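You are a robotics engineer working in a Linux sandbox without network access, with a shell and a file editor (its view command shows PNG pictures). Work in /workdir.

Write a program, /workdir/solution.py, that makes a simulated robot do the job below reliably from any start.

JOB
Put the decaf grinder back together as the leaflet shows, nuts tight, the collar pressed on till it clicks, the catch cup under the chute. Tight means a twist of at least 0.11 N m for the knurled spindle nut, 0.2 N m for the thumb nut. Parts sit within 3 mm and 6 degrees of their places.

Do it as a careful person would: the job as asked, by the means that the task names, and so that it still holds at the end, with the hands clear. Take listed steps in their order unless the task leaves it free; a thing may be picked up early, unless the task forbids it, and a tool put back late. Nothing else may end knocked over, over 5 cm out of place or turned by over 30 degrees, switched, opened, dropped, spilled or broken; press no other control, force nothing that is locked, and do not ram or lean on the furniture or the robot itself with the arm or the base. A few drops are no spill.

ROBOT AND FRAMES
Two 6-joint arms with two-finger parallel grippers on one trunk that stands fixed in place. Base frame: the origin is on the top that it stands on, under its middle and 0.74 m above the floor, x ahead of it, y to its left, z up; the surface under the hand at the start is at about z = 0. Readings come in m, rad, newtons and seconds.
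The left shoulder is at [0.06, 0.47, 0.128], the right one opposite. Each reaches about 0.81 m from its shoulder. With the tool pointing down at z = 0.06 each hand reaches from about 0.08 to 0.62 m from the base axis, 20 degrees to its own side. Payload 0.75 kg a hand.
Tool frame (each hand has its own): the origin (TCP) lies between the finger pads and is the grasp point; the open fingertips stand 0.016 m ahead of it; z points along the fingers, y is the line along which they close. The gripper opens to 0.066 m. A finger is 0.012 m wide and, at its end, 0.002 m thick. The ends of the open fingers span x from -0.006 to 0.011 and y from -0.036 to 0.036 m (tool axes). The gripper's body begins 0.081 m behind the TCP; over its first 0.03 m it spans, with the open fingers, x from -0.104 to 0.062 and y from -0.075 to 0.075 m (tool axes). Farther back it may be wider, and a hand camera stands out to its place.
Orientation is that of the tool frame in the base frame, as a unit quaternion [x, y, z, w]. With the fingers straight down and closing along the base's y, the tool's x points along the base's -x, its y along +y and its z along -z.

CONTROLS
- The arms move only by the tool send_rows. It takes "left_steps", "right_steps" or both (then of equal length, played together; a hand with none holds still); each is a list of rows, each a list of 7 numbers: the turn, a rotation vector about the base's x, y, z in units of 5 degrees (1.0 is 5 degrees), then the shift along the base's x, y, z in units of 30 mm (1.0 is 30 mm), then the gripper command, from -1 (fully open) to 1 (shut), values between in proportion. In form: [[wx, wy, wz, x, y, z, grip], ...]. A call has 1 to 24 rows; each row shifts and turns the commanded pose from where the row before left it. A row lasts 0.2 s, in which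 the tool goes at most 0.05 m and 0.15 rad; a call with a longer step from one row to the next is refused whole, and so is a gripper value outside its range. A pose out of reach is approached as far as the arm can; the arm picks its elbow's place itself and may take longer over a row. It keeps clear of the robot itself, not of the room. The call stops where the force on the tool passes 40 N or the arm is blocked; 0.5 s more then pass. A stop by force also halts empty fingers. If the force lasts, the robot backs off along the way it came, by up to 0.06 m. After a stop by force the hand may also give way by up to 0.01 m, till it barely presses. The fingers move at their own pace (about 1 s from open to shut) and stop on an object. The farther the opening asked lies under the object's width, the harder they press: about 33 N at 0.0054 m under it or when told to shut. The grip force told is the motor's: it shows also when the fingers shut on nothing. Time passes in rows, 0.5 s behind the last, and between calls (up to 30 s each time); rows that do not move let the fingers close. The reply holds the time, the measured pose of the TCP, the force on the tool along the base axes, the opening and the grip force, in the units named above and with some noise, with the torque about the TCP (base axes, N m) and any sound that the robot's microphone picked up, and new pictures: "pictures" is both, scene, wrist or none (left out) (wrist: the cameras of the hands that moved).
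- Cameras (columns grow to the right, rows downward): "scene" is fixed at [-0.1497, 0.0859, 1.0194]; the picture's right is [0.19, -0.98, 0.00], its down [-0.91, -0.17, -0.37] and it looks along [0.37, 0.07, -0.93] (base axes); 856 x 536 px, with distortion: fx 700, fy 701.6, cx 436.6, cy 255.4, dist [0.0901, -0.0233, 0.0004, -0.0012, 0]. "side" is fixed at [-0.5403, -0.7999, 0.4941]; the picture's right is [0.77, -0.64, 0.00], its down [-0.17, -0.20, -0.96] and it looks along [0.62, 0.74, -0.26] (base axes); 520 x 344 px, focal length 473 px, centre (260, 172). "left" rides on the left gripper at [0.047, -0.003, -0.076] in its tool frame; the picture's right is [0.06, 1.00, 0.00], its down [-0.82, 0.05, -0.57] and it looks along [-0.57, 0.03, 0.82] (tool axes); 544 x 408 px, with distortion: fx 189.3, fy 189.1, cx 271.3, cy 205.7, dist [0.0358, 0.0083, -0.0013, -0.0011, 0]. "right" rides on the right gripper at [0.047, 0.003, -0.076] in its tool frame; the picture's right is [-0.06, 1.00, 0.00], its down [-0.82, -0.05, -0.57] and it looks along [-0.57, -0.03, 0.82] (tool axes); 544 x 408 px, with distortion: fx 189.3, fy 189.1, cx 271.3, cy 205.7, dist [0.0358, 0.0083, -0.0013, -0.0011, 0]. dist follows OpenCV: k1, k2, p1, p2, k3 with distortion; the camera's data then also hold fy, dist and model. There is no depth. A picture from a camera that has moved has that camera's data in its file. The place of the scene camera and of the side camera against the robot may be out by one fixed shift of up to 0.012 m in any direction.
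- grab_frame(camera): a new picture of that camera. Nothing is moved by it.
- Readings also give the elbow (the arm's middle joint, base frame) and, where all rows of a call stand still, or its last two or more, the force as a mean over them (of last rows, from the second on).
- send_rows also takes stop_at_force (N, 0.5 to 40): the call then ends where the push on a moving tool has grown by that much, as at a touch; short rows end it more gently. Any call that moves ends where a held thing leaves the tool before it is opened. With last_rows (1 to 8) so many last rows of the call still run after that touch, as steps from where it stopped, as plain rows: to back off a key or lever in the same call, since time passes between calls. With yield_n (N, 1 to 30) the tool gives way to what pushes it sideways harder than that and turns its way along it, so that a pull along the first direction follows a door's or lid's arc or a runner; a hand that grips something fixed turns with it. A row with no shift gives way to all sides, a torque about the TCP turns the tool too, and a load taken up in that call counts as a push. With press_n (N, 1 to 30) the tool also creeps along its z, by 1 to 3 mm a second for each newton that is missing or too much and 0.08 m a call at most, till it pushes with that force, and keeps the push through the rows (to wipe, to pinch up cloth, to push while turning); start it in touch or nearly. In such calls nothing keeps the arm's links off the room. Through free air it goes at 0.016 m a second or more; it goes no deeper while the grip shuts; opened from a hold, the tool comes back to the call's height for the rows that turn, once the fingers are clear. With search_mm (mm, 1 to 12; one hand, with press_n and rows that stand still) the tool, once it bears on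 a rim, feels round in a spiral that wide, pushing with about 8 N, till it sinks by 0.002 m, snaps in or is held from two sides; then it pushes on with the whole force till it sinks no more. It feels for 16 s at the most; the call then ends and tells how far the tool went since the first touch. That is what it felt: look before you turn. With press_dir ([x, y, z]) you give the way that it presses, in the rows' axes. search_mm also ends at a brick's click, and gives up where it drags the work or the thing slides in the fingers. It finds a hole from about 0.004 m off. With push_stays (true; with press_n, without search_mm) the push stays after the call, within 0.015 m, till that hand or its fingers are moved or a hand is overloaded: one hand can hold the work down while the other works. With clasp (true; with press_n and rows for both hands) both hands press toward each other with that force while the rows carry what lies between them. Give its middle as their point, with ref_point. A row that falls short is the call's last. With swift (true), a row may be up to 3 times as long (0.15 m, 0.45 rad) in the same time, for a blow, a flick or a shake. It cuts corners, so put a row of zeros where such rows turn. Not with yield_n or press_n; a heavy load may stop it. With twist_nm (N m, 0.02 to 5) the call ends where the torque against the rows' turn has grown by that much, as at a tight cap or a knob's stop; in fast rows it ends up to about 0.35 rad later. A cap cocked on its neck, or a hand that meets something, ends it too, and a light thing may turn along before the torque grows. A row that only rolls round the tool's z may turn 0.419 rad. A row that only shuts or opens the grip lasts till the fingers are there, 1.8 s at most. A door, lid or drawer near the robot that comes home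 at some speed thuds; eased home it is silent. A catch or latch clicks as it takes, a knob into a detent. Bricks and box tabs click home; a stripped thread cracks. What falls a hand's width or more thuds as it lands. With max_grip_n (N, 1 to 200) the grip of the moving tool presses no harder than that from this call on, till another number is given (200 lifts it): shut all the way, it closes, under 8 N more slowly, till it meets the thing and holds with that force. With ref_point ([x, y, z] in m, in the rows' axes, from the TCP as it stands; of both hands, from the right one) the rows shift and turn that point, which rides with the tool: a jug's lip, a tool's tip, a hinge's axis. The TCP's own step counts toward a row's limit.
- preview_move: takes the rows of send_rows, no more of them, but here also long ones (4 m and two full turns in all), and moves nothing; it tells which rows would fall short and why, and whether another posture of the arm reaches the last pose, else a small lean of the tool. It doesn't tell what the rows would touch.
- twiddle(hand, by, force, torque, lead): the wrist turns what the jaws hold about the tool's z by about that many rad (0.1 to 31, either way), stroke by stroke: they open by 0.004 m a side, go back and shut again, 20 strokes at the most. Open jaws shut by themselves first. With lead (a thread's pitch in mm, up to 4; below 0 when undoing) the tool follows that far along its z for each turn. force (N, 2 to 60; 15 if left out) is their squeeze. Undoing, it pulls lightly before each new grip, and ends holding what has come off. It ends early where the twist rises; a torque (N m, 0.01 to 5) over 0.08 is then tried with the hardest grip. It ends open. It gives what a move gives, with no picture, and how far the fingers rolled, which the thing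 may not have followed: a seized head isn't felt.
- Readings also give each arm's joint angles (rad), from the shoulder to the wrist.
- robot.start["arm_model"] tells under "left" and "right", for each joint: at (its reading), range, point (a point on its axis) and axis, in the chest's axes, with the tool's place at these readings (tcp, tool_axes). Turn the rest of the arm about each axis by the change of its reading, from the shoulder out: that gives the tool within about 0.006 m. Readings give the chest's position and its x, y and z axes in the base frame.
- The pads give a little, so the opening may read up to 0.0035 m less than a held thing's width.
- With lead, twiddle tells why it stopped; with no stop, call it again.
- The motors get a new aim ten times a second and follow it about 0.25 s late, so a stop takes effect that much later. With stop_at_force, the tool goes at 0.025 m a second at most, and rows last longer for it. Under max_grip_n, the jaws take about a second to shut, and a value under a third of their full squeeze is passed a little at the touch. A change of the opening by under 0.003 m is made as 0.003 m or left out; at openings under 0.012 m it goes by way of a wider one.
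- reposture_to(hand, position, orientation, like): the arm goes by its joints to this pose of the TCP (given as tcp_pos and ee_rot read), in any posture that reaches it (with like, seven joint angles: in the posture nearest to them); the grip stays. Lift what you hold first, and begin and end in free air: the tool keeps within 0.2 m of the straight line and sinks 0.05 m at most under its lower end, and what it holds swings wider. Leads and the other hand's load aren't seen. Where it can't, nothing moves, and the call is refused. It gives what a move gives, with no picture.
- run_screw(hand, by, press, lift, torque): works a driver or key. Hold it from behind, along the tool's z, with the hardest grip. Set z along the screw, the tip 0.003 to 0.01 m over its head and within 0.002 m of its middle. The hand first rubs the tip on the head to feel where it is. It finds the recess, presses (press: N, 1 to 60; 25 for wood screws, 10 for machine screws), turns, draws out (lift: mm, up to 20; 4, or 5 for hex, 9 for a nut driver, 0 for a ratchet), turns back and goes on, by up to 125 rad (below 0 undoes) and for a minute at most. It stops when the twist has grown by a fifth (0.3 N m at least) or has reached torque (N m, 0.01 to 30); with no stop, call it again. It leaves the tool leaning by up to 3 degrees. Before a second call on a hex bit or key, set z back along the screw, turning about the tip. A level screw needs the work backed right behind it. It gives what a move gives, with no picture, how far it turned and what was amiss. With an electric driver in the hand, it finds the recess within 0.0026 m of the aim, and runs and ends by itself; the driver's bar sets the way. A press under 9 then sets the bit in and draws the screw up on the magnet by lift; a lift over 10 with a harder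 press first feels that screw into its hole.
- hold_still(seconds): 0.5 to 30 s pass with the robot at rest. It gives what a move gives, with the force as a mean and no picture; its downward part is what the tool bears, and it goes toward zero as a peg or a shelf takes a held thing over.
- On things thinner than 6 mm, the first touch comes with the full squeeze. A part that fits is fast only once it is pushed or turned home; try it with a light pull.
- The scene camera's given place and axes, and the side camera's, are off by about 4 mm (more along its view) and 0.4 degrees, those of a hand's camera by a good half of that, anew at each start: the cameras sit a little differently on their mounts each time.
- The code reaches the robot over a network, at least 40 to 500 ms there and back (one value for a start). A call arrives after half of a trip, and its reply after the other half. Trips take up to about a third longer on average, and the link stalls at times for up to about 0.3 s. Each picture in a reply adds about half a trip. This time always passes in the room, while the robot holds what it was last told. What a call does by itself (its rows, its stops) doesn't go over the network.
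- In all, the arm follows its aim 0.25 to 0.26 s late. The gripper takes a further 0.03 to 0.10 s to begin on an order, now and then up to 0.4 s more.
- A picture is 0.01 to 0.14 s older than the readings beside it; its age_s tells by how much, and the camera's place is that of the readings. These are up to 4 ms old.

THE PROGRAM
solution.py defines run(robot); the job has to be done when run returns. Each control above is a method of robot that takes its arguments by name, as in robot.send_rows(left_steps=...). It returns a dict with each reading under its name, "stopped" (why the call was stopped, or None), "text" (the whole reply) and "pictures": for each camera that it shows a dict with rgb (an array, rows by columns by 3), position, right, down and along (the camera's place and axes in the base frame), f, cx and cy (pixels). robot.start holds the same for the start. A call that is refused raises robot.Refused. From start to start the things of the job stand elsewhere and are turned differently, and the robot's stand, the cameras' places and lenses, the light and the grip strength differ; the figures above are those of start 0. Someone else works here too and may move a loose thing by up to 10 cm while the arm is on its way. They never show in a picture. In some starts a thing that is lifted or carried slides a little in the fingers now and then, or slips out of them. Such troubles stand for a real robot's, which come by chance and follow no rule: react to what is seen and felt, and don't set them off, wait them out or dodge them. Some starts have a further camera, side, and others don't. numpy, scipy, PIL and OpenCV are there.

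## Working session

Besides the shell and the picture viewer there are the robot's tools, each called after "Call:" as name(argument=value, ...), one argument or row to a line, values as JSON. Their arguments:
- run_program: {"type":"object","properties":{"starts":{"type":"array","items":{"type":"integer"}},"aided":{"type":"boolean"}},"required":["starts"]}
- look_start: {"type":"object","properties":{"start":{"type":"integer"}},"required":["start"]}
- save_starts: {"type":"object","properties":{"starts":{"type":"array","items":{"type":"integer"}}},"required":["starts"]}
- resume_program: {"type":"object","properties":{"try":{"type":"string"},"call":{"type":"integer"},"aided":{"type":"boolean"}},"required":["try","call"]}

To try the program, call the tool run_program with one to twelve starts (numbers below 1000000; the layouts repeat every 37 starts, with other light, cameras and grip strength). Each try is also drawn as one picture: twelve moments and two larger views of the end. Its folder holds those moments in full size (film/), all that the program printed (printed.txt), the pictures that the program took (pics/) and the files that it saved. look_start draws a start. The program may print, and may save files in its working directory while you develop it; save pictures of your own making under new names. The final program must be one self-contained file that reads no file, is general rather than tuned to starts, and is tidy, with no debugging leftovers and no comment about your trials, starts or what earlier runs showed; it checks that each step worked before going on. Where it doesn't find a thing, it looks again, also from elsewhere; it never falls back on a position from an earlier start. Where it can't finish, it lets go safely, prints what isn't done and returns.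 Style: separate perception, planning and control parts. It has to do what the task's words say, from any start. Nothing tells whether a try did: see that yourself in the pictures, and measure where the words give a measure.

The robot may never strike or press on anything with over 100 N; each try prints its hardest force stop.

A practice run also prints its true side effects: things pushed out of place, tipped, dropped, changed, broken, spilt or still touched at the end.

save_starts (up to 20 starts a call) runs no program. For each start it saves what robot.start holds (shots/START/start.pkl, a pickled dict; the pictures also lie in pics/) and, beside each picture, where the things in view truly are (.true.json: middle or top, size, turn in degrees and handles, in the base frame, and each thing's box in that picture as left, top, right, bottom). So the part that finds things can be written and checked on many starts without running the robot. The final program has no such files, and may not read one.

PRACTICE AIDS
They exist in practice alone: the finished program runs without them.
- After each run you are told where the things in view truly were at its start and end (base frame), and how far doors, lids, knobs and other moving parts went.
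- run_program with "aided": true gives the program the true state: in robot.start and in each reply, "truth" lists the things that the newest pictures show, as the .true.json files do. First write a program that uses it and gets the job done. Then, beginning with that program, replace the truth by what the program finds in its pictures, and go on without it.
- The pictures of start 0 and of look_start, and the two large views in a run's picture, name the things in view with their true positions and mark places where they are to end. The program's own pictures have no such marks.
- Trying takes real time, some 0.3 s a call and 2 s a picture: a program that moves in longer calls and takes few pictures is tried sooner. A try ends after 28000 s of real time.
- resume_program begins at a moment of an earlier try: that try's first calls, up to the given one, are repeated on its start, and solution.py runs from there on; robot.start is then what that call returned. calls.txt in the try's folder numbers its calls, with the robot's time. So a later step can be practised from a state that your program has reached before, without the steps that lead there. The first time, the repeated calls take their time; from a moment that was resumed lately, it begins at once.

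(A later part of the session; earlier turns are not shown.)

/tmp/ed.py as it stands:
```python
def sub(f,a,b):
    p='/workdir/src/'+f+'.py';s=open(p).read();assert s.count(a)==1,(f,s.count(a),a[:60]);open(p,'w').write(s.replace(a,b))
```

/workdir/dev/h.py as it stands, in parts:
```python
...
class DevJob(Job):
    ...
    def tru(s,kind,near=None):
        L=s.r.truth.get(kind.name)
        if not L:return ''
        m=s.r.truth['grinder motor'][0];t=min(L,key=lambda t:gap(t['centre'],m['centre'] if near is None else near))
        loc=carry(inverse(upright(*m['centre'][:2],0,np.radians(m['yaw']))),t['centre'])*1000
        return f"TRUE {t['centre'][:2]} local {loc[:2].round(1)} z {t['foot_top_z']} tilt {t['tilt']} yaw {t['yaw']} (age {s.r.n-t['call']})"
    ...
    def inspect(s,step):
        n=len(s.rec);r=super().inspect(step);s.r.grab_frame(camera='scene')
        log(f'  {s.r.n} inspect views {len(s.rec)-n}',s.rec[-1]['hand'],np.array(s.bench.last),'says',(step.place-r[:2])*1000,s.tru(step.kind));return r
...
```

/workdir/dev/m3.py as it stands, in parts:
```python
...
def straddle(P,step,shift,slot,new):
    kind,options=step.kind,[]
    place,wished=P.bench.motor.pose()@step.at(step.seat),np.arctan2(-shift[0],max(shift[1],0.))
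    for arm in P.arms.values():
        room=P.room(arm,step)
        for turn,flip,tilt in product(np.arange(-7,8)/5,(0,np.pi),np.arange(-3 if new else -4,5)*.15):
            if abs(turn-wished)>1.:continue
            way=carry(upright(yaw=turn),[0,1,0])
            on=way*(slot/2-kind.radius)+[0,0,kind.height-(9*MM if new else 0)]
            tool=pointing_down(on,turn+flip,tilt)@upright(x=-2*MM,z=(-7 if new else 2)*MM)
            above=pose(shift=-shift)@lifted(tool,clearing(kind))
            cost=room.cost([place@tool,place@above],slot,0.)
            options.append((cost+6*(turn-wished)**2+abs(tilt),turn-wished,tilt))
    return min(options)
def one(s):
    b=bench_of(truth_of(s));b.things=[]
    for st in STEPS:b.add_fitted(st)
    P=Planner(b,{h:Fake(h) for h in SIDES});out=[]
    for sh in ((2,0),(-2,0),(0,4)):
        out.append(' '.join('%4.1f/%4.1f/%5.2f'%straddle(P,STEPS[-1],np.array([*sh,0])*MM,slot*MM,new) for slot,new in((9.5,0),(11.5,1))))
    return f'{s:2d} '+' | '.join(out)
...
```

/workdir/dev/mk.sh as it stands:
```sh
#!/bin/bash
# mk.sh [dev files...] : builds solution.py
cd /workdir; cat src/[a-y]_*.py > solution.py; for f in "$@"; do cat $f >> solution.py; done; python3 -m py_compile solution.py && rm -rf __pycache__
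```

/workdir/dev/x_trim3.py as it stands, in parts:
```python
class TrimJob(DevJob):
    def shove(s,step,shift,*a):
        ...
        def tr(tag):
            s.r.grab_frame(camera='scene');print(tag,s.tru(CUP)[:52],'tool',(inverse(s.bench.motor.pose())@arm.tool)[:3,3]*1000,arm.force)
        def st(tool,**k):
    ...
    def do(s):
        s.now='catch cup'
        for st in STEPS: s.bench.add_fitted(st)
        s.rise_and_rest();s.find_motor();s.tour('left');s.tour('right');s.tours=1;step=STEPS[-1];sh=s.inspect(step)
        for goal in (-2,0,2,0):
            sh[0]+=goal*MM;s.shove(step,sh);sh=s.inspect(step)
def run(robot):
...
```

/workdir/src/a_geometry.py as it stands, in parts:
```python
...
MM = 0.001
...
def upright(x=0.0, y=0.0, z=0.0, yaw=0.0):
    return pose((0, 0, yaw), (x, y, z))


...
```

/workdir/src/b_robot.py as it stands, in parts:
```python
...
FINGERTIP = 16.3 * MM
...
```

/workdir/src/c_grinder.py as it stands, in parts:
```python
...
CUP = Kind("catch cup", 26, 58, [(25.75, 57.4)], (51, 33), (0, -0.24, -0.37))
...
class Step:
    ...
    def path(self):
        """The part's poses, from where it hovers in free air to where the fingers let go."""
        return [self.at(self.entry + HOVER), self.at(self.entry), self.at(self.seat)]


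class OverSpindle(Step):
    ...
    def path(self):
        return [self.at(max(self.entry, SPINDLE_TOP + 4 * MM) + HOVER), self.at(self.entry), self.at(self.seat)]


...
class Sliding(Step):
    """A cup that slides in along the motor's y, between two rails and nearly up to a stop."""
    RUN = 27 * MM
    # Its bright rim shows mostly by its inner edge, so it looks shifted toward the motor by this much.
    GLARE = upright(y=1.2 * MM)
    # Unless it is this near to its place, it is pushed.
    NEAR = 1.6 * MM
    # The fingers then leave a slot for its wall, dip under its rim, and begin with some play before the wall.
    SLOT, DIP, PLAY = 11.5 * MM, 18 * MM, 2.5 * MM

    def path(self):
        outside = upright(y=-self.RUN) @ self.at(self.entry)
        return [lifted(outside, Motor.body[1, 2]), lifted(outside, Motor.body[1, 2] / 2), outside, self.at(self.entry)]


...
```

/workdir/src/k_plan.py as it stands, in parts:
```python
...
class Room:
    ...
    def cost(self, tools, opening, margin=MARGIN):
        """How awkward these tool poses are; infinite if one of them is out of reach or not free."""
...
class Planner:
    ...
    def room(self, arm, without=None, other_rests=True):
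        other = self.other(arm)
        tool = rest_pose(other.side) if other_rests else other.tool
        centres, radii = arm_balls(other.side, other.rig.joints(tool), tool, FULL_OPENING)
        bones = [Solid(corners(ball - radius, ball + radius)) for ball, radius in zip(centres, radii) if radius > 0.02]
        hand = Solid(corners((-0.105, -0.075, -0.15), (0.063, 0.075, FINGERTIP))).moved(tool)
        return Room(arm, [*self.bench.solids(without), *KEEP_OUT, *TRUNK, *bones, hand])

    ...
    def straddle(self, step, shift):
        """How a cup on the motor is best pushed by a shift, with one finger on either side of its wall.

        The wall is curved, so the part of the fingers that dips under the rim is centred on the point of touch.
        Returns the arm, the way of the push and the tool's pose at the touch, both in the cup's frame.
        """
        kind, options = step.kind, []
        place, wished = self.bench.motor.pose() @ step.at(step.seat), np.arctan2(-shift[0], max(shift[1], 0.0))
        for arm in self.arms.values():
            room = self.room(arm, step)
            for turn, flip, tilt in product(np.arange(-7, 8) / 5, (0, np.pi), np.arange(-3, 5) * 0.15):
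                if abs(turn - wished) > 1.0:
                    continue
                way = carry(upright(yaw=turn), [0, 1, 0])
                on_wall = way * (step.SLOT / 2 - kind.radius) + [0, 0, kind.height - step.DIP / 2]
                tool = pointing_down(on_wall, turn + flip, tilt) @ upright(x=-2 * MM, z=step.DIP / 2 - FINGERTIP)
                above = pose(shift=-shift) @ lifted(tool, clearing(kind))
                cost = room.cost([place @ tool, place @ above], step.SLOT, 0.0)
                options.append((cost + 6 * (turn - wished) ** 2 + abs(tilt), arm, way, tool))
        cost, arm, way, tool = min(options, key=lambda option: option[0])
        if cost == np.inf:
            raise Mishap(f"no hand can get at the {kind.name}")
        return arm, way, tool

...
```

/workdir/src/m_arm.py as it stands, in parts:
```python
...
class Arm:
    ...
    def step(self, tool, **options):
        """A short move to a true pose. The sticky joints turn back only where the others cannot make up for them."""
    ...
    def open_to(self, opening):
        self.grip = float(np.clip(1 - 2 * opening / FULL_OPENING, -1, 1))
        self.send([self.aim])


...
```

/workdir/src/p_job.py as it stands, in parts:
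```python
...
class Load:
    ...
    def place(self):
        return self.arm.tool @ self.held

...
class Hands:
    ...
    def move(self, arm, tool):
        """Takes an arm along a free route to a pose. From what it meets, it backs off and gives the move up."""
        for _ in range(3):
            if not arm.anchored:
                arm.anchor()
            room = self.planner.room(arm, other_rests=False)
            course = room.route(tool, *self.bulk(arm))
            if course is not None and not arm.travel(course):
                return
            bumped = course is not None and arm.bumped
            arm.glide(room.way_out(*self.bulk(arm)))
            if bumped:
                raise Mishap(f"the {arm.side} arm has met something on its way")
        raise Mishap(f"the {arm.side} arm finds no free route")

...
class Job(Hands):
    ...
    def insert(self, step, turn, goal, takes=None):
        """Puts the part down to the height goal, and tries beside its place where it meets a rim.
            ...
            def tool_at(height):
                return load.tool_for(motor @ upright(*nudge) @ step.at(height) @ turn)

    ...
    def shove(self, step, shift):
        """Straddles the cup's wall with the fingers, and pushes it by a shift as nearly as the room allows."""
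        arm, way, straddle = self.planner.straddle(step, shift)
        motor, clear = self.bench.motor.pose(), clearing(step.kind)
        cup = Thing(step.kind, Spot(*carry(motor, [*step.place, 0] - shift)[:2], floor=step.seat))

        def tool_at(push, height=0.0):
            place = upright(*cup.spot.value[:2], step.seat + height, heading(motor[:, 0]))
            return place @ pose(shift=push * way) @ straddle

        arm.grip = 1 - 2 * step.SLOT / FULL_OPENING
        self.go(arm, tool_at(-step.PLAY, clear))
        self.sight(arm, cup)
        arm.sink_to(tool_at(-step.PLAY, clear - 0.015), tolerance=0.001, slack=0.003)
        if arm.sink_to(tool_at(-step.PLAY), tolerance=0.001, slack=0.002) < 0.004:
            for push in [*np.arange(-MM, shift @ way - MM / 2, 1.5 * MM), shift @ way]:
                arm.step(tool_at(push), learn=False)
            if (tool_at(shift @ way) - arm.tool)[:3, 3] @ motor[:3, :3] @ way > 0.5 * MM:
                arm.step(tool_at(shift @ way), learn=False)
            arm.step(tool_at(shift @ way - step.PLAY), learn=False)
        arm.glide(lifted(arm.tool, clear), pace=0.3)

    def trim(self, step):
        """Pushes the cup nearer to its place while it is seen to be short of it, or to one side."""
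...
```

View /tmp/m724b.png

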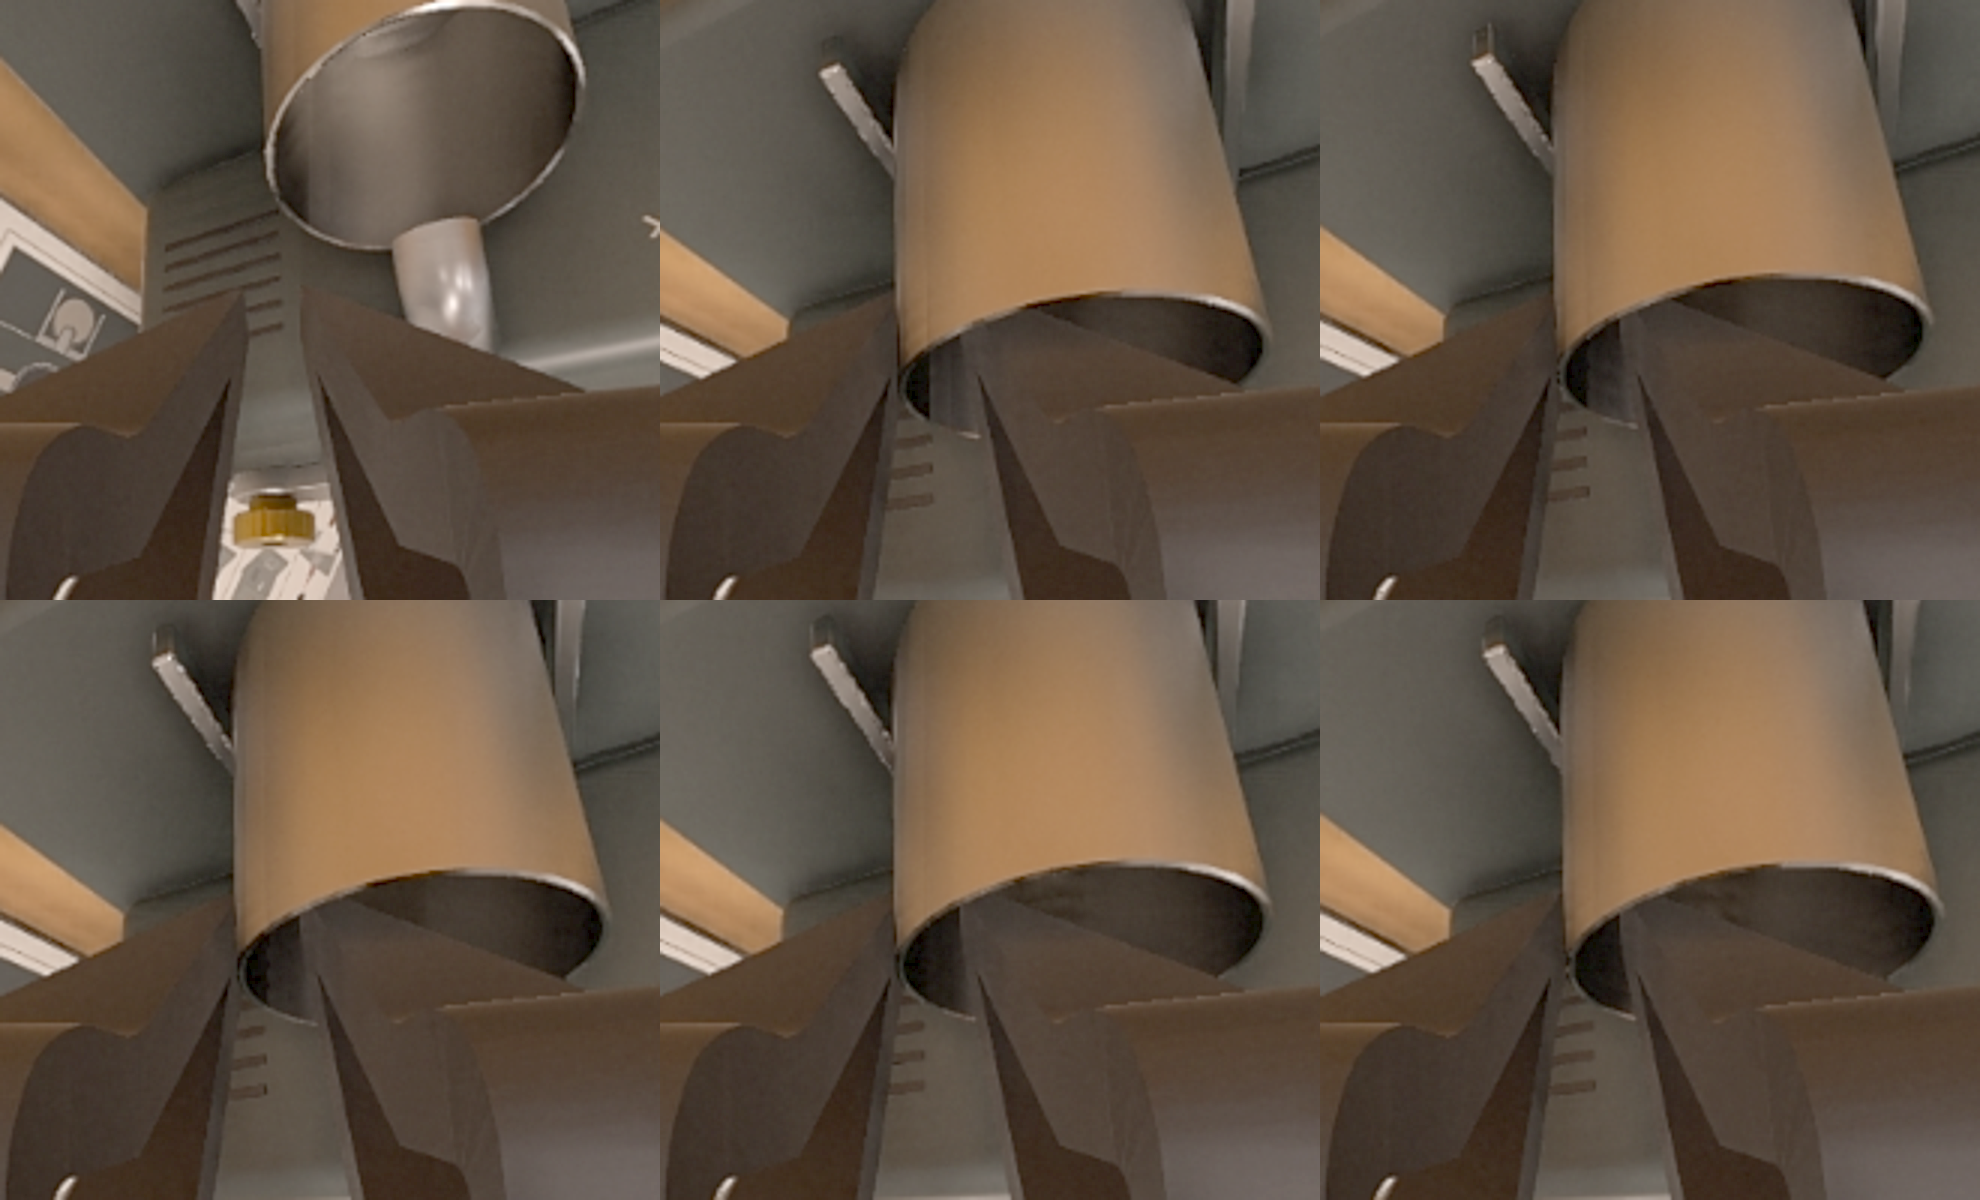

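```bash
cd /workdir/dev && sed -e 's/for slot,new in((9.5,0),(11.5,1))/for slot,new in((11.5,1),(20,1),(26,1))/' -e "s/on=way\*(slot\/2-kind.radius)/on=way*(.007-kind.radius)/" m3.py > m4.py && time OMP_NUM_THREADS=1 python3 m4.py; sed -n '/def let_go/,/^    def /p' ../src/p_job.py; sed -n '/^def release_width/,/^def /p' ../src/k_plan.py
```

```text
 0  2.4/ 0.2/ 0.60  2.7/ 0.2/ 0.60  2.7/ 0.2/ 0.60 |  2.4/-0.2/ 0.60  2.7/-0.2/ 0.60  2.7/-0.2/ 0.60 |  2.9/-0.4/ 0.60  3.3/-0.4/ 0.60  inf/-1.0/-0.45
 1  2.4/ 0.2/ 0.60  2.7/ 0.2/ 0.60  2.7/ 0.2/ 0.60 |  2.3/-0.2/ 0.60  2.6/-0.2/ 0.60  2.6/-0.2/ 0.60 |  2.8/ 0.4/ 0.60  3.2/ 0.4/ 0.60  inf/-1.0/-0.45
 2  2.4/ 0.2/ 0.60  2.7/ 0.2/ 0.60  2.7/ 0.2/ 0.60 |  2.4/-0.2/ 0.60  2.6/-0.2/ 0.60  2.7/-0.2/ 0.60 |  2.9/-0.4/ 0.60  3.3/-0.4/ 0.60  inf/-1.0/-0.45
 3  2.4/ 0.2/ 0.60  2.7/ 0.2/ 0.60  2.7/ 0.2/ 0.60 |  2.4/-0.2/ 0.60  2.6/-0.2/ 0.60  2.7/-0.2/ 0.60 |  2.9/-0.4/ 0.60  3.3/-0.4/ 0.60  inf/-1.0/-0.45
 4  2.4/ 0.2/ 0.60  2.6/ 0.2/ 0.60  2.7/ 0.2/ 0.60 |  2.3/-0.2/ 0.60  2.6/-0.2/ 0.60  2.6/-0.2/ 0.60 |  2.9/ 0.4/ 0.60  3.2/ 0.4/ 0.60  inf/-1.0/-0.45
 5  2.4/ 0.2/ 0.60  2.7/ 0.2/ 0.60  2.7/ 0.2/ 0.60 |  2.3/-0.2/ 0.60  2.6/-0.2/ 0.60  2.7/-0.2/ 0.60 |  2.9/-0.4/ 0.60  3.3/-0.4/ 0.60  inf/-1.0/-0.45
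 6  2.4/ 0.2/ 0.60  2.7/ 0.2/ 0.60  2.7/ 0.2/ 0.60 |  2.3/-0.2/ 0.60  2.6/-0.2/ 0.60  2.6/-0.2/ 0.60 |  2.9/ 0.4/ 0.60  3.3/ 0.4/ 0.60  inf/-1.0/-0.45
 7  8.9/ 1.0/ 0.45  inf/ 0.2/-0.45  inf/ 0.2/-0.45 |  inf/-1.0/-0.45  inf/-1.0/-0.45  inf/-1.0/-0.45 |  3.4/-0.2/ 0.60  3.9/-0.4/ 0.60  inf/-1.0/-0.45
 8  2.4/ 0.2/ 0.60  2.7/ 0.2/ 0.60  2.7/ 0.2/ 0.60 |  2.4/-0.2/ 0.60  2.6/-0.2/ 0.60  2.7/-0.2/ 0.60 |  2.9/ 0.4/ 0.60  3.2/ 0.4/ 0.60  inf/-1.0/-0.45
 9  2.1/ 0.2/ 0.60  2.4/ 0.2/ 0.60  2.4/ 0.2/ 0.60 |  2.0/-0.2/ 0.60  2.3/-0.2/ 0.60  2.3/-0.2/ 0.60 |  2.8/ 0.4/ 0.60  3.2/ 0.4/ 0.60  inf/-1.0/-0.45
10  4.2/ 0.6/ 0.60  inf/ 0.2/-0.45  inf/ 0.2/-0.45 |  8.8/-0.4/ 0.45  inf/-1.0/-0.45  inf/-1.0/-0.45 |  2.9/-0.4/ 0.60  3.2/-0.4/ 0.60  inf/-1.0/-0.45
11  2.4/ 0.2/ 0.60  2.7/ 0.2/ 0.60  2.7/ 0.2/ 0.60 |  2.4/-0.2/ 0.60  2.7/-0.2/ 0.60  2.7/-0.2/ 0.60 |  2.9/ 0.4/ 0.60  3.2/ 0.4/ 0.60  inf/-1.0/-0.45
12  2.4/ 0.2/ 0.60  2.6/ 0.2/ 0.60  2.7/ 0.2/ 0.60 |  2.4/-0.4/-0.45  3.2/-0.2/ 0.60  3.2/-0.2/ 0.60 |  3.0/-0.4/ 0.60  3.3/-0.4/ 0.60  inf/-1.0/-0.45
13  2.4/ 0.2/ 0.60  2.6/ 0.2/ 0.60  2.7/ 0.2/ 0.60 |  2.3/-0.2/ 0.60  2.6/-0.2/ 0.60  2.6/-0.2/ 0.60 |  2.4/-0.4/ 0.60  2.8/-0.4/ 0.60  inf/-1.0/-0.45
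14  2.4/ 0.2/ 0.60  2.7/ 0.2/ 0.60  2.7/ 0.2/ 0.60 |  2.3/-0.2/ 0.60  2.6/-0.2/ 0.60  2.6/-0.2/ 0.60 |  2.9/-0.4/ 0.60  3.3/-0.4/ 0.60  inf/-1.0/-0.45
15  5.0/ 0.6/ 0.60  inf/ 0.2/-0.45  inf/ 0.2/-0.45 |  inf/-1.0/-0.45  inf/-1.0/-0.45  inf/-1.0/-0.45 |  2.9/-0.4/ 0.60  3.2/-0.4/ 0.60  inf/-1.0/-0.45
16  4.5/ 0.2/ 0.60  4.7/ 0.2/ 0.60  4.8/ 0.2/ 0.60 |  5.9/-0.6/ 0.45  inf/-1.0/-0.45  inf/-1.0/-0.45 |  2.9/ 0.4/ 0.60  3.3/ 0.4/ 0.60  inf/-1.0/-0.45
17  3.2/ 0.4/ 0.60  4.3/ 0.2/ 0.60  4.3/ 0.2/ 0.60 |  4.3/-0.2/ 0.60  4.6/-0.2/ 0.60  4.7/-0.2/ 0.60 |  2.9/-0.4/ 0.60  3.3/-0.4/ 0.60  inf/-1.0/-0.45
18  2.4/ 0.2/ 0.60  2.7/ 0.2/ 0.60  2.7/ 0.2/ 0.60 |  2.4/-0.2/ 0.60  2.6/-0.2/ 0.60  2.7/-0.2/ 0.60 |  2.5/-0.4/ 0.60  2.8/-0.4/ 0.60  inf/-1.0/-0.45
19  2.4/ 0.2/ 0.60  2.7/ 0.2/ 0.60  2.7/ 0.2/ 0.60 |  2.4/-0.2/ 0.60  2.7/-0.2/ 0.60  2.7/-0.2/ 0.60 |  2.9/-0.4/ 0.60  3.3/-0.4/ 0.60  inf/-1.0/-0.45
20  2.4/ 0.2/ 0.60  2.7/ 0.2/ 0.60  2.7/ 0.2/ 0.60 |  2.3/-0.2/ 0.60  2.6/-0.2/ 0.60  2.6/-0.2/ 0.60 |  2.9/ 0.4/ 0.60  3.2/ 0.4/ 0.60  inf/-1.0/-0.45
21  2.4/ 0.2/ 0.60  2.7/ 0.2/ 0.60  2.7/ 0.2/ 0.60 |  2.3/-0.2/ 0.60  2.6/-0.2/ 0.60  2.7/-0.2/ 0.60 |  2.9/-0.4/ 0.60  3.3/-0.4/ 0.60  inf/-1.0/-0.45
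22  2.1/ 0.2/ 0.60  2.4/ 0.2/ 0.60  2.5/ 0.2/ 0.60 |  2.0/-0.2/ 0.60  2.3/-0.2/ 0.60  2.3/-0.2/ 0.60 |  2.8/ 0.4/ 0.60  3.2/ 0.4/ 0.60  inf/-1.0/-0.45
23  2.4/ 0.2/ 0.60  2.7/ 0.2/ 0.60  2.7/ 0.2/ 0.60 |  2.3/-0.2/ 0.60  2.6/-0.2/ 0.60  2.6/-0.2/ 0.60 |  2.9/ 0.4/ 0.60  3.2/ 0.4/ 0.60  inf/-1.0/-0.45
24  2.4/ 0.2/ 0.60  2.6/ 0.2/ 0.60  2.7/ 0.2/ 0.60 |  2.3/-0.2/ 0.60  2.6/-0.2/ 0.60  2.6/-0.2/ 0.60 |  2.9/ 0.4/ 0.60  3.2/ 0.4/ 0.60  inf/-1.0/-0.45
25  2.4/ 0.2/ 0.60  2.7/ 0.2/ 0.60  2.7/ 0.2/ 0.60 |  2.4/-0.2/ 0.60  2.7/-0.2/ 0.60  2.7/-0.2/ 0.60 |  2.9/-0.4/ 0.60  3.3/-0.4/ 0.60  inf/-1.0/-0.45
26  2.4/ 0.2/ 0.60  2.7/ 0.2/ 0.60  2.7/ 0.2/ 0.60 |  2.4/-0.2/ 0.60  2.7/-0.2/ 0.60  2.7/-0.2/ 0.60 |  2.9/-0.4/ 0.60  3.3/-0.4/ 0.60  inf/-1.0/-0.45
27  4.1/ 0.6/ 0.60  7.5/ 0.2/ 0.60  7.5/ 0.2/ 0.60 |  inf/-1.0/-0.45  inf/-1.0/-0.45  inf/-1.0/-0.45 |  2.9/-0.4/ 0.60  3.3/-0.4/ 0.60  inf/-1.0/-0.45
28  2.4/ 0.2/ 0.60  2.7/ 0.2/ 0.60  2.7/ 0.2/ 0.60 |  2.4/-0.2/ 0.60  2.6/-0.2/ 0.60  2.7/-0.2/ 0.60 |  2.4/-0.4/ 0.60  2.7/-0.4/ 0.60  inf/-1.0/-0.45
29  2.4/ 0.2/ 0.60  2.7/ 0.2/ 0.60  2.7/ 0.2/ 0.60 |  2.3/-0.2/ 0.60  2.6/-0.2/ 0.60  2.6/-0.2/ 0.60 |  2.9/ 0.4/ 0.60  3.2/ 0.4/ 0.60  inf/-1.0/-0.45
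30  3.4/ 0.2/ 0.60  3.7/ 0.2/ 0.60  3.8/ 0.2/ 0.60 |  2.7/-0.4/ 0.60  3.6/-0.2/ 0.60  3.7/-0.2/ 0.60 |  2.9/ 0.4/ 0.60  3.2/ 0.4/ 0.60  inf/-1.0/-0.45
31  2.8/ 0.2/ 0.60  3.1/ 0.2/ 0.60  3.1/ 0.2/ 0.60 |  2.5/-0.4/ 0.60  2.9/-0.2/ 0.60  3.0/-0.2/ 0.60 |  2.9/ 0.4/ 0.60  3.2/ 0.4/ 0.60  inf/-1.0/-0.45
32  2.4/ 0.2/ 0.60  2.6/ 0.2/ 0.60  2.7/ 0.2/ 0.60 |  2.4/-0.2/ 0.60  2.7/-0.2/ 0.60  2.7/-0.2/ 0.60 |  2.9/ 0.4/ 0.60  3.3/ 0.4/ 0.60  inf/-1.0/-0.45
33  2.3/ 0.2/ 0.60  2.6/ 0.2/ 0.60  2.6/ 0.2/ 0.60 |  2.2/-0.2/ 0.60  2.4/-0.2/ 0.60  2.5/-0.2/ 0.60 |  2.9/ 0.4/ 0.60  3.2/ 0.4/ 0.60  inf/-1.0/-0.45
34  2.4/ 0.2/ 0.60  2.7/ 0.2/ 0.60  2.7/ 0.2/ 0.60 |  2.4/-0.2/ 0.60  2.6/-0.2/ 0.60  2.7/-0.2/ 0.60 |  2.8/-0.4/ 0.60  3.1/-0.4/ 0.60  inf/-1.0/-0.45
35  2.4/ 0.2/ 0.60  2.6/ 0.2/ 0.60  2.7/ 0.2/ 0.60 |  2.3/-0.2/ 0.60  2.6/-0.2/ 0.60  2.6/-0.2/ 0.60 |  2.4/-0.4/ 0.60  2.8/-0.4/ 0.60  inf/-1.0/-0.45
36  9.0/ 1.0/ 0.60  inf/ 0.2/-0.45  inf/ 0.2/-0.45 |  inf/-1.0/-0.45  inf/-1.0/-0.45  inf/-1.0/-0.45 |  3.0/-0.4/ 0.60  3.3/-0.4/ 0.60  inf/-1.0/-0.45
    def let_go(self, arm, kind, height):
        """Opens the fingers, and draws the hand back till they are this far above where they were."""
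        arm.anchor()
        if self.load:
            self.check_hold()
        arm.open_to(release_width(kind))
        self.load = None
        arm.glide(arm.tool @ upright(z=height / min(arm.tool[2, 2], -0.7)))

    def set_down(self, wished=None):
def release_width(kind):
    return min(kind.width + (0.006 if kind is CUP else 0.01), FULL_OPENING)


def grasp_pose(kind, place, yaw, tilt, lift=0.0):
real	0m28.575s
user	0m43.974s
sys	0m11.953s
```

```bash
cd /workdir && python3 - <<'E'
import sys;sys.path.insert(0,'/tmp')
from ed import sub
sub('k_plan','''cost = room.cost([place @ tool, place @ above], step.SLOT, 0.0)
''','''cost = room.cost([place @ tool, place @ above], step.SLOT + 2 * step.PLAY, 1.5 * MM)
''')
sub('c_grinder','''    # Unless it is this near to its place, it is pushed.
    NEAR = 1.6 * MM
''','''    # It is pushed if it is this far to one side, or this far short of its place.
    NEAR = np.array([2.1, 1.6]) * MM
''')
sub('c_grinder','SLOT, DIP, PLAY = 11.5 * MM, 18 * MM, 2.5 * MM','SLOT, DIP, PLAY = 14 * MM, 18 * MM, 3 * MM')
sub('p_job','''            arm.step(tool_at(shift @ way - step.PLAY), learn=False)
''','''            arm.open_to(step.SLOT + 2 * step.PLAY)
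''')
sub('p_job','''        for _ in range(3):
            if np.hypot(shift[0], max(shift[1], 0.0)) < step.NEAR:
''','''        for _ in range(6):
            if np.linalg.norm([shift[0], max(shift[1], 0.0)] / step.NEAR) < 1:
''')
s=open('dev/x_trim3.py').read()
s=s.replace("for goal in (-2,0,2,0):\n            sh[0]+=goal*MM;","for goal in (-1.5,1.5,-1.5,1.5,-1.5,1.5):\n            sh[0]+=goal*MM;")
s=s.replace("s.tru(CUP)[:52]","s.tru(CUP)[20:42]")
open('dev/x_trim3.py','w').write(s)
E
dev/mk.sh dev/h.py dev/x_trim3.py && echo ok
```

```text
ok
```

Call:
resume_program(
  try="063_start724787",
  call=1088,
  aided=true,
)

```text
start 724787: the program ran to its end; ended at 1868 s after 208 calls; force stops 0; side effects: none; picture: runs/067_start724787/film.png
truly, at the start (base frame, m): grinder motor middle [0.391, 0.152, 0.078], turned -5.0 degrees; brass bearing middle [0.339, 0.323, 0.004], turned -168.0 degrees; sweeper middle [0.238, 0.156, 0.005], turned -153.0 degrees; cone burr middle [0.238, 0.278, 0.01], turned -120.0 degrees; red bush middle [0.176, 0.308, 0.005], turned -12.0 degrees; burr housing middle [0.45, 0.387, 0.017], turned -67.0 degrees; ring burr middle [0.147, 0.106, 0.014], turned -42.0 degrees; bean hopper middle [0.386, -0.009, 0.038], turned 165.0 degrees; knobbed lid middle [0.478, -0.076, 0.014], turned -171.0 degrees; catch cup middle [0.284, -0.249, 0.029], turned 135.0 degrees; knurled spindle nut middle [0.355, 0.421, 0.006], turned -13.0 degrees; thumb nut middle [0.295, -0.179, 0.007], turned -141.0 degrees; thumb nut middle [0.14, -0.047, 0.007], turned 15.0 degrees; grind collar middle [0.41, -0.221, 0.015], turned 86.0 degrees; grinder leaflet middle [0.629, 0.317, 0.133], turned -91.0 degrees; tap handle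 middle [0.335, -0.43, 0.07], turned 90.0 degrees
truly, at the end (base frame, m): grinder motor middle [0.392, 0.151, 0.078], turned -6.0 degrees; burr housing middle [0.395, 0.182, 0.117], turned 175.0 degrees; bean hopper middle [0.395, 0.183, 0.183], turned -172.0 degrees; knobbed lid middle [0.395, 0.183, 0.227], turned -103.0 degrees; catch cup middle [0.388, 0.098, 0.041], turned -11.0 degrees; thumb nut middle [0.461, 0.176, 0.115], turned -41.0 degrees; thumb nut middle [0.329, 0.189, 0.115], turned 65.0 degrees; grind collar middle [0.395, 0.182, 0.141], turned 170.0 degrees; tap handle middle [0.275, -0.43, 0.07], turned 90.0 degrees; tap handle middle [0.335, -0.43, 0.07], turned 90.0 degrees; tap handle middle [0.395, -0.43, 0.07], turned 90.0 degrees; tap lever middle [0.275, -0.49, 0.037], turned -90.0 degrees; tap lever middle [0.335, -0.49, 0.037], turned -90.0 degrees; drying rack middle [0.335, -0.46, 0.019], turned -90.0 degrees; tap lever middle [0.395, -0.49, 0.037], turned -90.0 degrees; grinder leaflet middle [0.629, 0.317, 0.133], turned -91.0 degrees
1.7 -54.1] z  tool [ 19.37 -55.72  64.34] [4.  5.9 3.8]
  aim [ 18.48 -55.53  68.15] local [  0.8 -55.2] z  tool [ 18.6  -55.92  66.85] [ -9.8 -13.2  -2.2]
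  aim [ 17.01 -55.27  68.15] local [ -0.3 -54.3] z  tool [ 17.32 -54.95  66.65] [-4.  -7.7 -0.7]
  aim [ 15.55 -55.02  68.15] local [ -1.3 -54.4] z  tool [ 16.51 -54.83  66.55] [ -7.5 -10.5  -0.1]
  aim [ 15.55 -55.02  68.15] local [ -1.3 -54.4] z  tool [ 16.39 -54.64  66.55] [ -5.6 -10.3  -1.2]
shove right z [-0.1   0.56 -0.83] y [-0.99 -0.17  0.  ] way [0.99 0.17 0.  ] shift [2.16 0.18 0.  ] ()
  sunk 1.8 aim [-23.72 -57.5   90.15] local [ -1.3 -54.4] z  tool [-23.26 -57.91  88.11] [-6.3 -7.2 -0.7]
  sunk 0.8 aim [-23.72 -57.5   68.15] local [ -1.3 -54.4] z  tool [-23.37 -58.27  68.18] [-0.4 -1.4  3.7]
  aim [-21.75 -57.16  68.15] local [ -1.3 -54.4] z  tool [-21.37 -57.42  66.97] [2.8 4.5 3.5]
  aim [-20.27 -56.9   68.15] local [ -0.3 -54.3] z  tool [-20.42 -56.82  68.08] [ -9.2 -12.5  -0.2]
  aim [-18.63 -56.62  68.15] local [  1.7 -54.1] z  tool [-18.58 -56.01  68.4 ] [ -9.  -12.3  -0.6]
shove right z [ 0.1   0.56 -0.83] y [-0.99  0.17  0.  ] way [-0.99  0.17  0.  ] shift [-3.15  1.08  0.  ] ()
  sunk 1.3 aim [ 21.75 -56.26  90.15] local [  1.7 -54.1] z  tool [ 22.05 -56.01  91.66] [-5.4 -8.9 -0.7]
  sunk 1.1 aim [ 21.75 -56.26  68.15] local [  1.7 -54.1] z  tool [ 20.95 -56.37  69.29] [2.5 1.9 4.5]
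  aim [ 19.78 -55.92  68.15] local [  1.7 -54.1] z  tool [ 19.49 -55.7   67.  ] [2.8 3.8 4.3]
  aim [ 18.3  -55.66  68.15] local [  1.7 -54.1] z  tool [ 19.2  -55.73  66.5 ] [ 0.7 -0.9  2.3]
  aim [ 16.82 -55.41  68.15] local [ -0.4 -53.3] z  tool [ 17.24 -55.23  67.61] [ -9.6 -14.3  -1. ]
  aim [ 15.55 -55.19  68.15] local [ -0.4 -53.3] z  tool [ 16.82 -54.97  67.61] [-5.4 -9.   0.2]
  aim [ 15.55 -55.19  68.15] local [ -0.4 -53.3] z  tool [ 16.81 -54.87  67.61] [-5.3 -8.3  1.1]
shove right z [-0.1   0.56 -0.83] y [-0.99 -0.17  0.  ] way [0.99 0.17 0.  ] shift [2.38 0.24 0.  ] ()
  sunk 0.7 aim [-23.11 -56.03  90.15] local [ -0.4 -53.3] z  tool [-23.35 -55.45  89.03] [ -5.4 -10.2   1.4]
  sunk 0.3 aim [-23.11 -56.03  68.15] local [ -1.4 -53.4] z  tool [-23.38 -55.75  67.88] [-0.6 -2.5  1.8]
  aim [-21.14 -55.69  68.15] local [ -1.4 -53.4] z  tool [-22.04 -56.1   66.59] [ -9.8 -13.2   0.1]
  aim [-19.66 -55.44  68.15] local [ -1.4 -53.4] z  tool [-20.79 -55.66  66.99] [-3.  -4.4  2.1]
  aim [-17.8  -55.12  68.15] local [  1.6 -53.1] z  tool [-17.7  -55.04  68.41] [-10.7 -13.1  -0.2]
calls 207 real 466s
```

```bash
cd /workdir && cp /tmp/final_063.py solution.py; cat runs/067_start724787/log.txt | cut -c1-130
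```

```text
  57 inspect views 1 left [0.76 0.8 ] says [  0.99 -53.59] TRUE [0.387, 0.098] local [  0.6 -53.2] z [0.012, 0.07] tilt 0 yaw -15.
## shove right z [ 0.1   0.56 -0.83] y [-0.99  0.17  0.  ] way [-0.99  0.17  0.  ] shift [-2.49 -1.21  0.  ] ()
##   sunk 1.9 aim [ 21.24 -57.66  90.15] local [  0.6 -53.2] z  tool [ 21.08 -57.37  87.55] [0.8 0.5 2.1]
##   sunk 1.2 aim [ 21.24 -57.66  68.15] local [  1.7 -54.1] z  tool [ 21.53 -57.93  66.74] [3.7 6.3 3.6]
##   aim [ 19.27 -57.32  68.15] local [  2.7 -54. ] z  tool [ 19.46 -56.41  67.14] [-1.8 -2.7  1.2]
##   aim [ 17.79 -57.07  68.15] local [  0.7 -54.2] z  tool [ 18.06 -56.54  65.35] [-1.  -1.3  1. ]
##   aim [ 16.06 -56.77  68.15] local [ -0.4 -53.3] z  tool [ 16.94 -56.28  68.72] [11.7 15.6 -0.8]
##   aim [ 16.06 -56.77  68.15] local [ -1.4 -53.4] z  tool [ 16.43 -56.23  69.02] [12.4 15.7 -1.4]
  83 inspect views 1 left [0.76 0.8 ] says [ -0.7  -54.34] TRUE [0.385, 0.098] local [ -1.4 -53.4] z [0.012, 0.07] tilt 0 yaw -19.
## shove right z [-0.1   0.56 -0.83] y [-0.99 -0.17  0.  ] way [0.99 0.17 0.  ] shift [ 2.2  -0.46  0.  ] ()
##   sunk 1.2 aim [-23.6  -57.96  90.15] local [ -1.4 -53.4] z  tool [-23.85 -57.65  91.52] [1.4 1.6 2.1]
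##   sunk 0.7 aim [-23.6  -57.96  68.15] local [ -1.4 -53.4] z  tool [-23.06 -58.34  67.96] [-3.9 -5.6  2.1]
##   aim [-21.63 -57.62  68.15] local [ -1.4 -53.4] z  tool [-21.99 -58.3   67.47] [-4.3 -7.3  2.2]
##   aim [-20.16 -57.37  68.15] local [ -0.4 -53.3] z  tool [-20.31 -57.11  67.76] [-2.1 -2.2  1.9]
##   aim [-18.59 -57.1   68.15] local [  0.6 -53.2] z  tool [-19.17 -57.49  67.17] [ -8.4 -11.2   1.2]
##   aim [-18.59 -57.1   68.15] local [  2.6 -53. ] z  tool [-17.91 -58.16  67.68] [-10.  -14.3   0.2]
  107 inspect views 1 left [0.7 0.8] says [  2.18 -53.91] TRUE [0.389, 0.098] local [  2.6 -53. ] z [0.012, 0.07] tilt 0 yaw -17.0
## shove right z [ 0.1   0.56 -0.83] y [-0.99  0.17  0.  ] way [-0.99  0.17  0.  ] shift [-3.68 -0.89  0.  ] ()
##   sunk 1.7 aim [ 21.93 -56.12  90.15] local [  2.6 -53. ] z  tool [ 21.59 -55.14  91.61] [-5.7 -7.5 -0.4]
##   sunk 0.8 aim [ 21.93 -56.12  68.15] local [  2.7 -54. ] z  tool [ 22.46 -56.53  69.03] [-1.8 -1.7  2.7]
##   aim [ 19.96 -55.78  68.15] local [  1.7 -54.1] z  tool [ 19.37 -55.72  64.34] [4.  5.9 3.8]
##   aim [ 18.48 -55.53  68.15] local [  0.8 -55.2] z  tool [ 18.6  -55.92  66.85] [ -9.8 -13.2  -2.2]
##   aim [ 17.01 -55.27  68.15] local [ -0.3 -54.3] z  tool [ 17.32 -54.95  66.65] [-4.  -7.7 -0.7]
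##   aim [ 15.55 -55.02  68.15] local [ -1.3 -54.4] z  tool [ 16.51 -54.83  66.55] [ -7.5 -10.5  -0.1]
##   aim [ 15.55 -55.02  68.15] local [ -1.3 -54.4] z  tool [ 16.39 -54.64  66.55] [ -5.6 -10.3  -1.2]
  133 inspect views 1 left [0.82 0.8 ] says [ -0.66 -54.98] TRUE [0.385, 0.097] local [ -1.3 -54.4] z [0.012, 0.07] tilt 0 yaw -15
## shove right z [-0.1   0.56 -0.83] y [-0.99 -0.17  0.  ] way [0.99 0.17 0.  ] shift [2.16 0.18 0.  ] ()
##   sunk 1.8 aim [-23.72 -57.5   90.15] local [ -1.3 -54.4] z  tool [-23.26 -57.91  88.11] [-6.3 -7.2 -0.7]
##   sunk 0.8 aim [-23.72 -57.5   68.15] local [ -1.3 -54.4] z  tool [-23.37 -58.27  68.18] [-0.4 -1.4  3.7]
##   aim [-21.75 -57.16  68.15] local [ -1.3 -54.4] z  tool [-21.37 -57.42  66.97] [2.8 4.5 3.5]
##   aim [-20.27 -56.9   68.15] local [ -0.3 -54.3] z  tool [-20.42 -56.82  68.08] [ -9.2 -12.5  -0.2]
##   aim [-18.63 -56.62  68.15] local [  1.7 -54.1] z  tool [-18.58 -56.01  68.4 ] [ -9.  -12.3  -0.6]
  157 inspect views 1 left [0.89 0.8 ] says [  1.65 -55.88] TRUE [0.388, 0.097] local [  1.7 -54.1] z [0.012, 0.07] tilt 0 yaw -14
## shove right z [ 0.1   0.56 -0.83] y [-0.99  0.17  0.  ] way [-0.99  0.17  0.  ] shift [-3.15  1.08  0.  ] ()
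##   sunk 1.3 aim [ 21.75 -56.26  90.15] local [  1.7 -54.1] z  tool [ 22.05 -56.01  91.66] [-5.4 -8.9 -0.7]
##   sunk 1.1 aim [ 21.75 -56.26  68.15] local [  1.7 -54.1] z  tool [ 20.95 -56.37  69.29] [2.5 1.9 4.5]
##   aim [ 19.78 -55.92  68.15] local [  1.7 -54.1] z  tool [ 19.49 -55.7   67.  ] [2.8 3.8 4.3]
##   aim [ 18.3  -55.66  68.15] local [  1.7 -54.1] z  tool [ 19.2  -55.73  66.5 ] [ 0.7 -0.9  2.3]
##   aim [ 16.82 -55.41  68.15] local [ -0.4 -53.3] z  tool [ 17.24 -55.23  67.61] [ -9.6 -14.3  -1. ]
##   aim [ 15.55 -55.19  68.15] local [ -0.4 -53.3] z  tool [ 16.82 -54.97  67.61] [-5.4 -9.   0.2]
##   aim [ 15.55 -55.19  68.15] local [ -0.4 -53.3] z  tool [ 16.81 -54.87  67.61] [-5.3 -8.3  1.1]
  182 inspect views 1 left [0.88 0.8 ] says [ -0.88 -55.04] TRUE [0.386, 0.098] local [ -0.4 -53.3] z [0.012, 0.07] tilt 0 yaw -14
## shove right z [-0.1   0.56 -0.83] y [-0.99 -0.17  0.  ] way [0.99 0.17 0.  ] shift [2.38 0.24 0.  ] ()
##   sunk 0.7 aim [-23.11 -56.03  90.15] local [ -0.4 -53.3] z  tool [-23.35 -55.45  89.03] [ -5.4 -10.2   1.4]
##   sunk 0.3 aim [-23.11 -56.03  68.15] local [ -1.4 -53.4] z  tool [-23.38 -55.75  67.88] [-0.6 -2.5  1.8]
##   aim [-21.14 -55.69  68.15] local [ -1.4 -53.4] z  tool [-22.04 -56.1   66.59] [ -9.8 -13.2   0.1]
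##   aim [-19.66 -55.44  68.15] local [ -1.4 -53.4] z  tool [-20.79 -55.66  66.99] [-3.  -4.4  2.1]
##   aim [-17.8  -55.12  68.15] local [  1.6 -53.1] z  tool [-17.7  -55.04  68.41] [-10.7 -13.1  -0.2]
  206 inspect views 1 left [0.72 0.8 ] says [  2.57 -53.76] TRUE [0.388, 0.098] local [  1.6 -53.1] z [0.012, 0.07] tilt 0 yaw -11
## calls 207 real 466s
```

```bash
cd /workdir && python3 - <<'E'
import sys;sys.path.insert(0,'/tmp')
from ed import sub
sub('c_grinder','14 * MM, 18 * MM, 3 * MM','14 * MM, 15 * MM, 3 * MM')
sub('k_plan','upright(x=-2 * MM, z=step.DIP / 2 - FINGERTIP)','upright(x=-4 * MM, z=step.DIP / 2 - FINGERTIP)')
s=open('dev/x_trim3.py').read()
s=s.replace("""sh=s.inspect(step)
        for goal in (-1.5,1.5,-1.5,1.5,-1.5,1.5):""","""s.trim(step);sh=s.inspect(step)
        for goal in (-1.5,1.5,-1.5,0):""")
open('dev/x_trim3.py','w').write(s)
E
tail -13 dev/x_trim3.py | head -5; dev/mk.sh dev/h.py dev/x_trim3.py && echo ok; tail -2 runs/056_start344646/calls.txt; head -3 runs/061_start344646/calls.txt;  tail -1 runs/061_start344646/calls.txt; tail -1 runs/061_start344646/log.txt
```

```text
        s.now='catch cup'
        for st in STEPS: s.bench.add_fitted(st)
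        s.rise_and_rest();s.find_motor();s.tour('left');s.tour('right');s.tours=1;step=STEPS[-1];s.trim(step);sh=s.inspect(step)
        for goal in (-1.5,1.5,-1.5,0):
            sh[0]+=goal*MM;s.shove(step,sh);sh=s.inspect(step)
ok
933 1262.1 s send_rows
934 1265.4 s send_rows
1 0.8 s reposture_to
2 1.6 s reposture_to
3 4.7 s send_rows
1021 1396.0 s send_rows
## calls 95 real 197s
```

Call:
resume_program(
  try="063_start724787",
  call=1088,
  aided=true,
)

```text
start 724787: the program ran to its end; ended at 1810 s after 165 calls; force stops 0; side effects: none; picture: runs/068_start724787/film.png
truly, at the start (base frame, m): grinder motor middle [0.391, 0.152, 0.078], turned -5.0 degrees; brass bearing middle [0.339, 0.323, 0.004], turned -168.0 degrees; sweeper middle [0.238, 0.156, 0.005], turned -153.0 degrees; cone burr middle [0.238, 0.278, 0.01], turned -120.0 degrees; red bush middle [0.176, 0.308, 0.005], turned -12.0 degrees; burr housing middle [0.45, 0.387, 0.017], turned -67.0 degrees; ring burr middle [0.147, 0.106, 0.014], turned -42.0 degrees; bean hopper middle [0.386, -0.009, 0.038], turned 165.0 degrees; knobbed lid middle [0.478, -0.076, 0.014], turned -171.0 degrees; catch cup middle [0.284, -0.249, 0.029], turned 135.0 degrees; knurled spindle nut middle [0.355, 0.421, 0.006], turned -13.0 degrees; thumb nut middle [0.295, -0.179, 0.007], turned -141.0 degrees; thumb nut middle [0.14, -0.047, 0.007], turned 15.0 degrees; grind collar middle [0.41, -0.221, 0.015], turned 86.0 degrees; grinder leaflet middle [0.629, 0.317, 0.133], turned -91.0 degrees; tap handle middle [0.335, -0.43, 0.07], turned 90.0 degrees
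truly, at the end (base frame, m): grinder motor middle [0.392, 0.151, 0.078], turned -6.0 degrees; burr housing middle [0.395, 0.182, 0.117], turned 175.0 degrees; bean hopper middle [0.395, 0.182, 0.183], turned -172.0 degrees; knobbed lid middle [0.395, 0.183, 0.227], turned -103.0 degrees; catch cup middle [0.386, 0.098, 0.041], turned -14.0 degrees; thumb nut middle [0.461, 0.176, 0.115], turned -41.0 degrees; thumb nut middle [0.329, 0.189, 0.115], turned 65.0 degrees; grind collar middle [0.395, 0.182, 0.141], turned 170.0 degrees; tap handle middle [0.275, -0.43, 0.07], turned 90.0 degrees; tap handle middle [0.335, -0.43, 0.07], turned 90.0 degrees; tap handle middle [0.395, -0.43, 0.07], turned 90.0 degrees; tap lever middle [0.275, -0.49, 0.037], turned -90.0 degrees; tap lever middle [0.335, -0.49, 0.037], turned -90.0 degrees; drying rack middle [0.335, -0.46, 0.019], turned -90.0 degrees; tap lever middle [0.395, -0.49, 0.037], turned -90.0 degrees; grinder leaflet middle [0.629, 0.317, 0.133], turned -91.0 degrees
0.6 -53.2] z  tool [ 22.34 -56.96  72.35] [-5.5 -6.7 -0.1]
  aim [ 19.82 -56.7   72.02] local [  0.6 -53.2] z  tool [ 20.91 -56.6   72.16] [-6.1 -9.4 -0.3]
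  aim [ 18.34 -56.44  72.02] local [  0.6 -53.2] z  tool [ 19.64 -55.93  71.76] [3.5 4.  3.5]
  aim [ 16.69 -56.16  72.02] local [  0.6 -53.2] z  tool [ 18.26 -56.08  71.87] [-10.1 -13.9  -2.3]
  aim [ 16.69 -56.16  72.02] local [  0.6 -53.2] z  tool [ 17.91 -55.4   73.17] [-2.8 -5.2  0.4]
shove right z [-0.1   0.56 -0.83] y [-0.99 -0.17  0.  ] way [0.99 0.17 0.  ] shift [1.44 0.3  0.  ] ()
  sunk 1.0 aim [-22.34 -56.4   94.02] local [  0.6 -53.2] z  tool [-23.3  -56.39  93.82] [-4.1 -5.5  0.2]
  sunk 0.5 aim [-22.34 -56.4   72.02] local [  0.6 -53.2] z  tool [-22.15 -56.26  72.4 ] [-0.5 -0.4  1.6]
  aim [-20.37 -56.06  72.02] local [  0.6 -53.2] z  tool [-20.52 -56.59  71.8 ] [-4.1 -6.1  1.9]
  aim [-18.89 -55.81  72.02] local [  0.6 -53.2] z  tool [-19.09 -57.04  70.11] [ 0.5 -0.5  4.3]
  aim [-17.94 -55.64  72.02] local [  1.6 -53.1] z  tool [-18.57 -56.37  69.61] [-3.  -3.3  3.3]
  aim [-17.94 -55.64  72.02] local [  1.6 -53.1] z  tool [-17.68 -57.18  68.92] [ -9.9 -13.4  -1.8]
shove right z [ 0.1   0.56 -0.83] y [-0.99  0.17  0.  ] way [-0.99  0.17  0.  ] shift [-3.72 -1.22  0.  ] ()
  sunk 1.1 aim [ 22.68 -56.23  94.02] local [  1.6 -53.1] z  tool [ 22.49 -56.29  95.66] [-11.2 -15.9  -2.4]
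  sunk 0.8 aim [ 22.68 -56.23  72.02] local [  1.6 -53.1] z  tool [ 22.78 -55.94  70.7 ] [-0.5 -1.6  1.6]
  aim [ 20.71 -55.89  72.02] local [  1.6 -53.1] z  tool [ 19.88 -54.73  74.51] [-5.3 -8.9  0.3]
  aim [ 19.23 -55.64  72.02] local [  1.6 -53.1] z  tool [ 19.66 -55.47  72.52] [-0.3  0.6  2.9]
  aim [ 17.75 -55.38  72.02] local [  1.6 -53.1] z  tool [ 18.49 -55.8   71.93] [-5.5 -9.5  0.7]
  aim [ 16.31 -55.13  72.02] local [ -0.4 -53.3] z  tool [ 16.61 -54.89  71.93] [-0.4 -1.   1.8]
shove right z [-0.1   0.56 -0.83] y [-0.99 -0.17  0.  ] way [0.99 0.17 0.  ] shift [ 0.39 -1.08  0.  ] ()
  sunk 1.1 aim [-22.84 -55.9   94.02] local [ -0.4 -53.3] z  tool [-22.73 -56.04  92.92] [ -8.  -11.9  -2. ]
  sunk 0.6 aim [-22.84 -55.9   72.02] local [ -0.4 -53.3] z  tool [-22.44 -56.    71.44] [5.  6.1 2.2]
  aim [-20.86 -55.56  72.02] local [ -0.4 -53.3] z  tool [-21.07 -55.75  70.33] [-0.2 -2.5  1.9]
  aim [-19.68 -55.36  72.02] local [ -0.4 -53.3] z  tool [-20.23 -55.15  73.32] [ -8.5 -11.1  -1.4]
  aim [-19.68 -55.36  72.02] local [ -0.4 -53.3] z  tool [-20.17 -54.74  74.12] [ -8.9 -12.2  -1.2]
calls 164 real 305s
```

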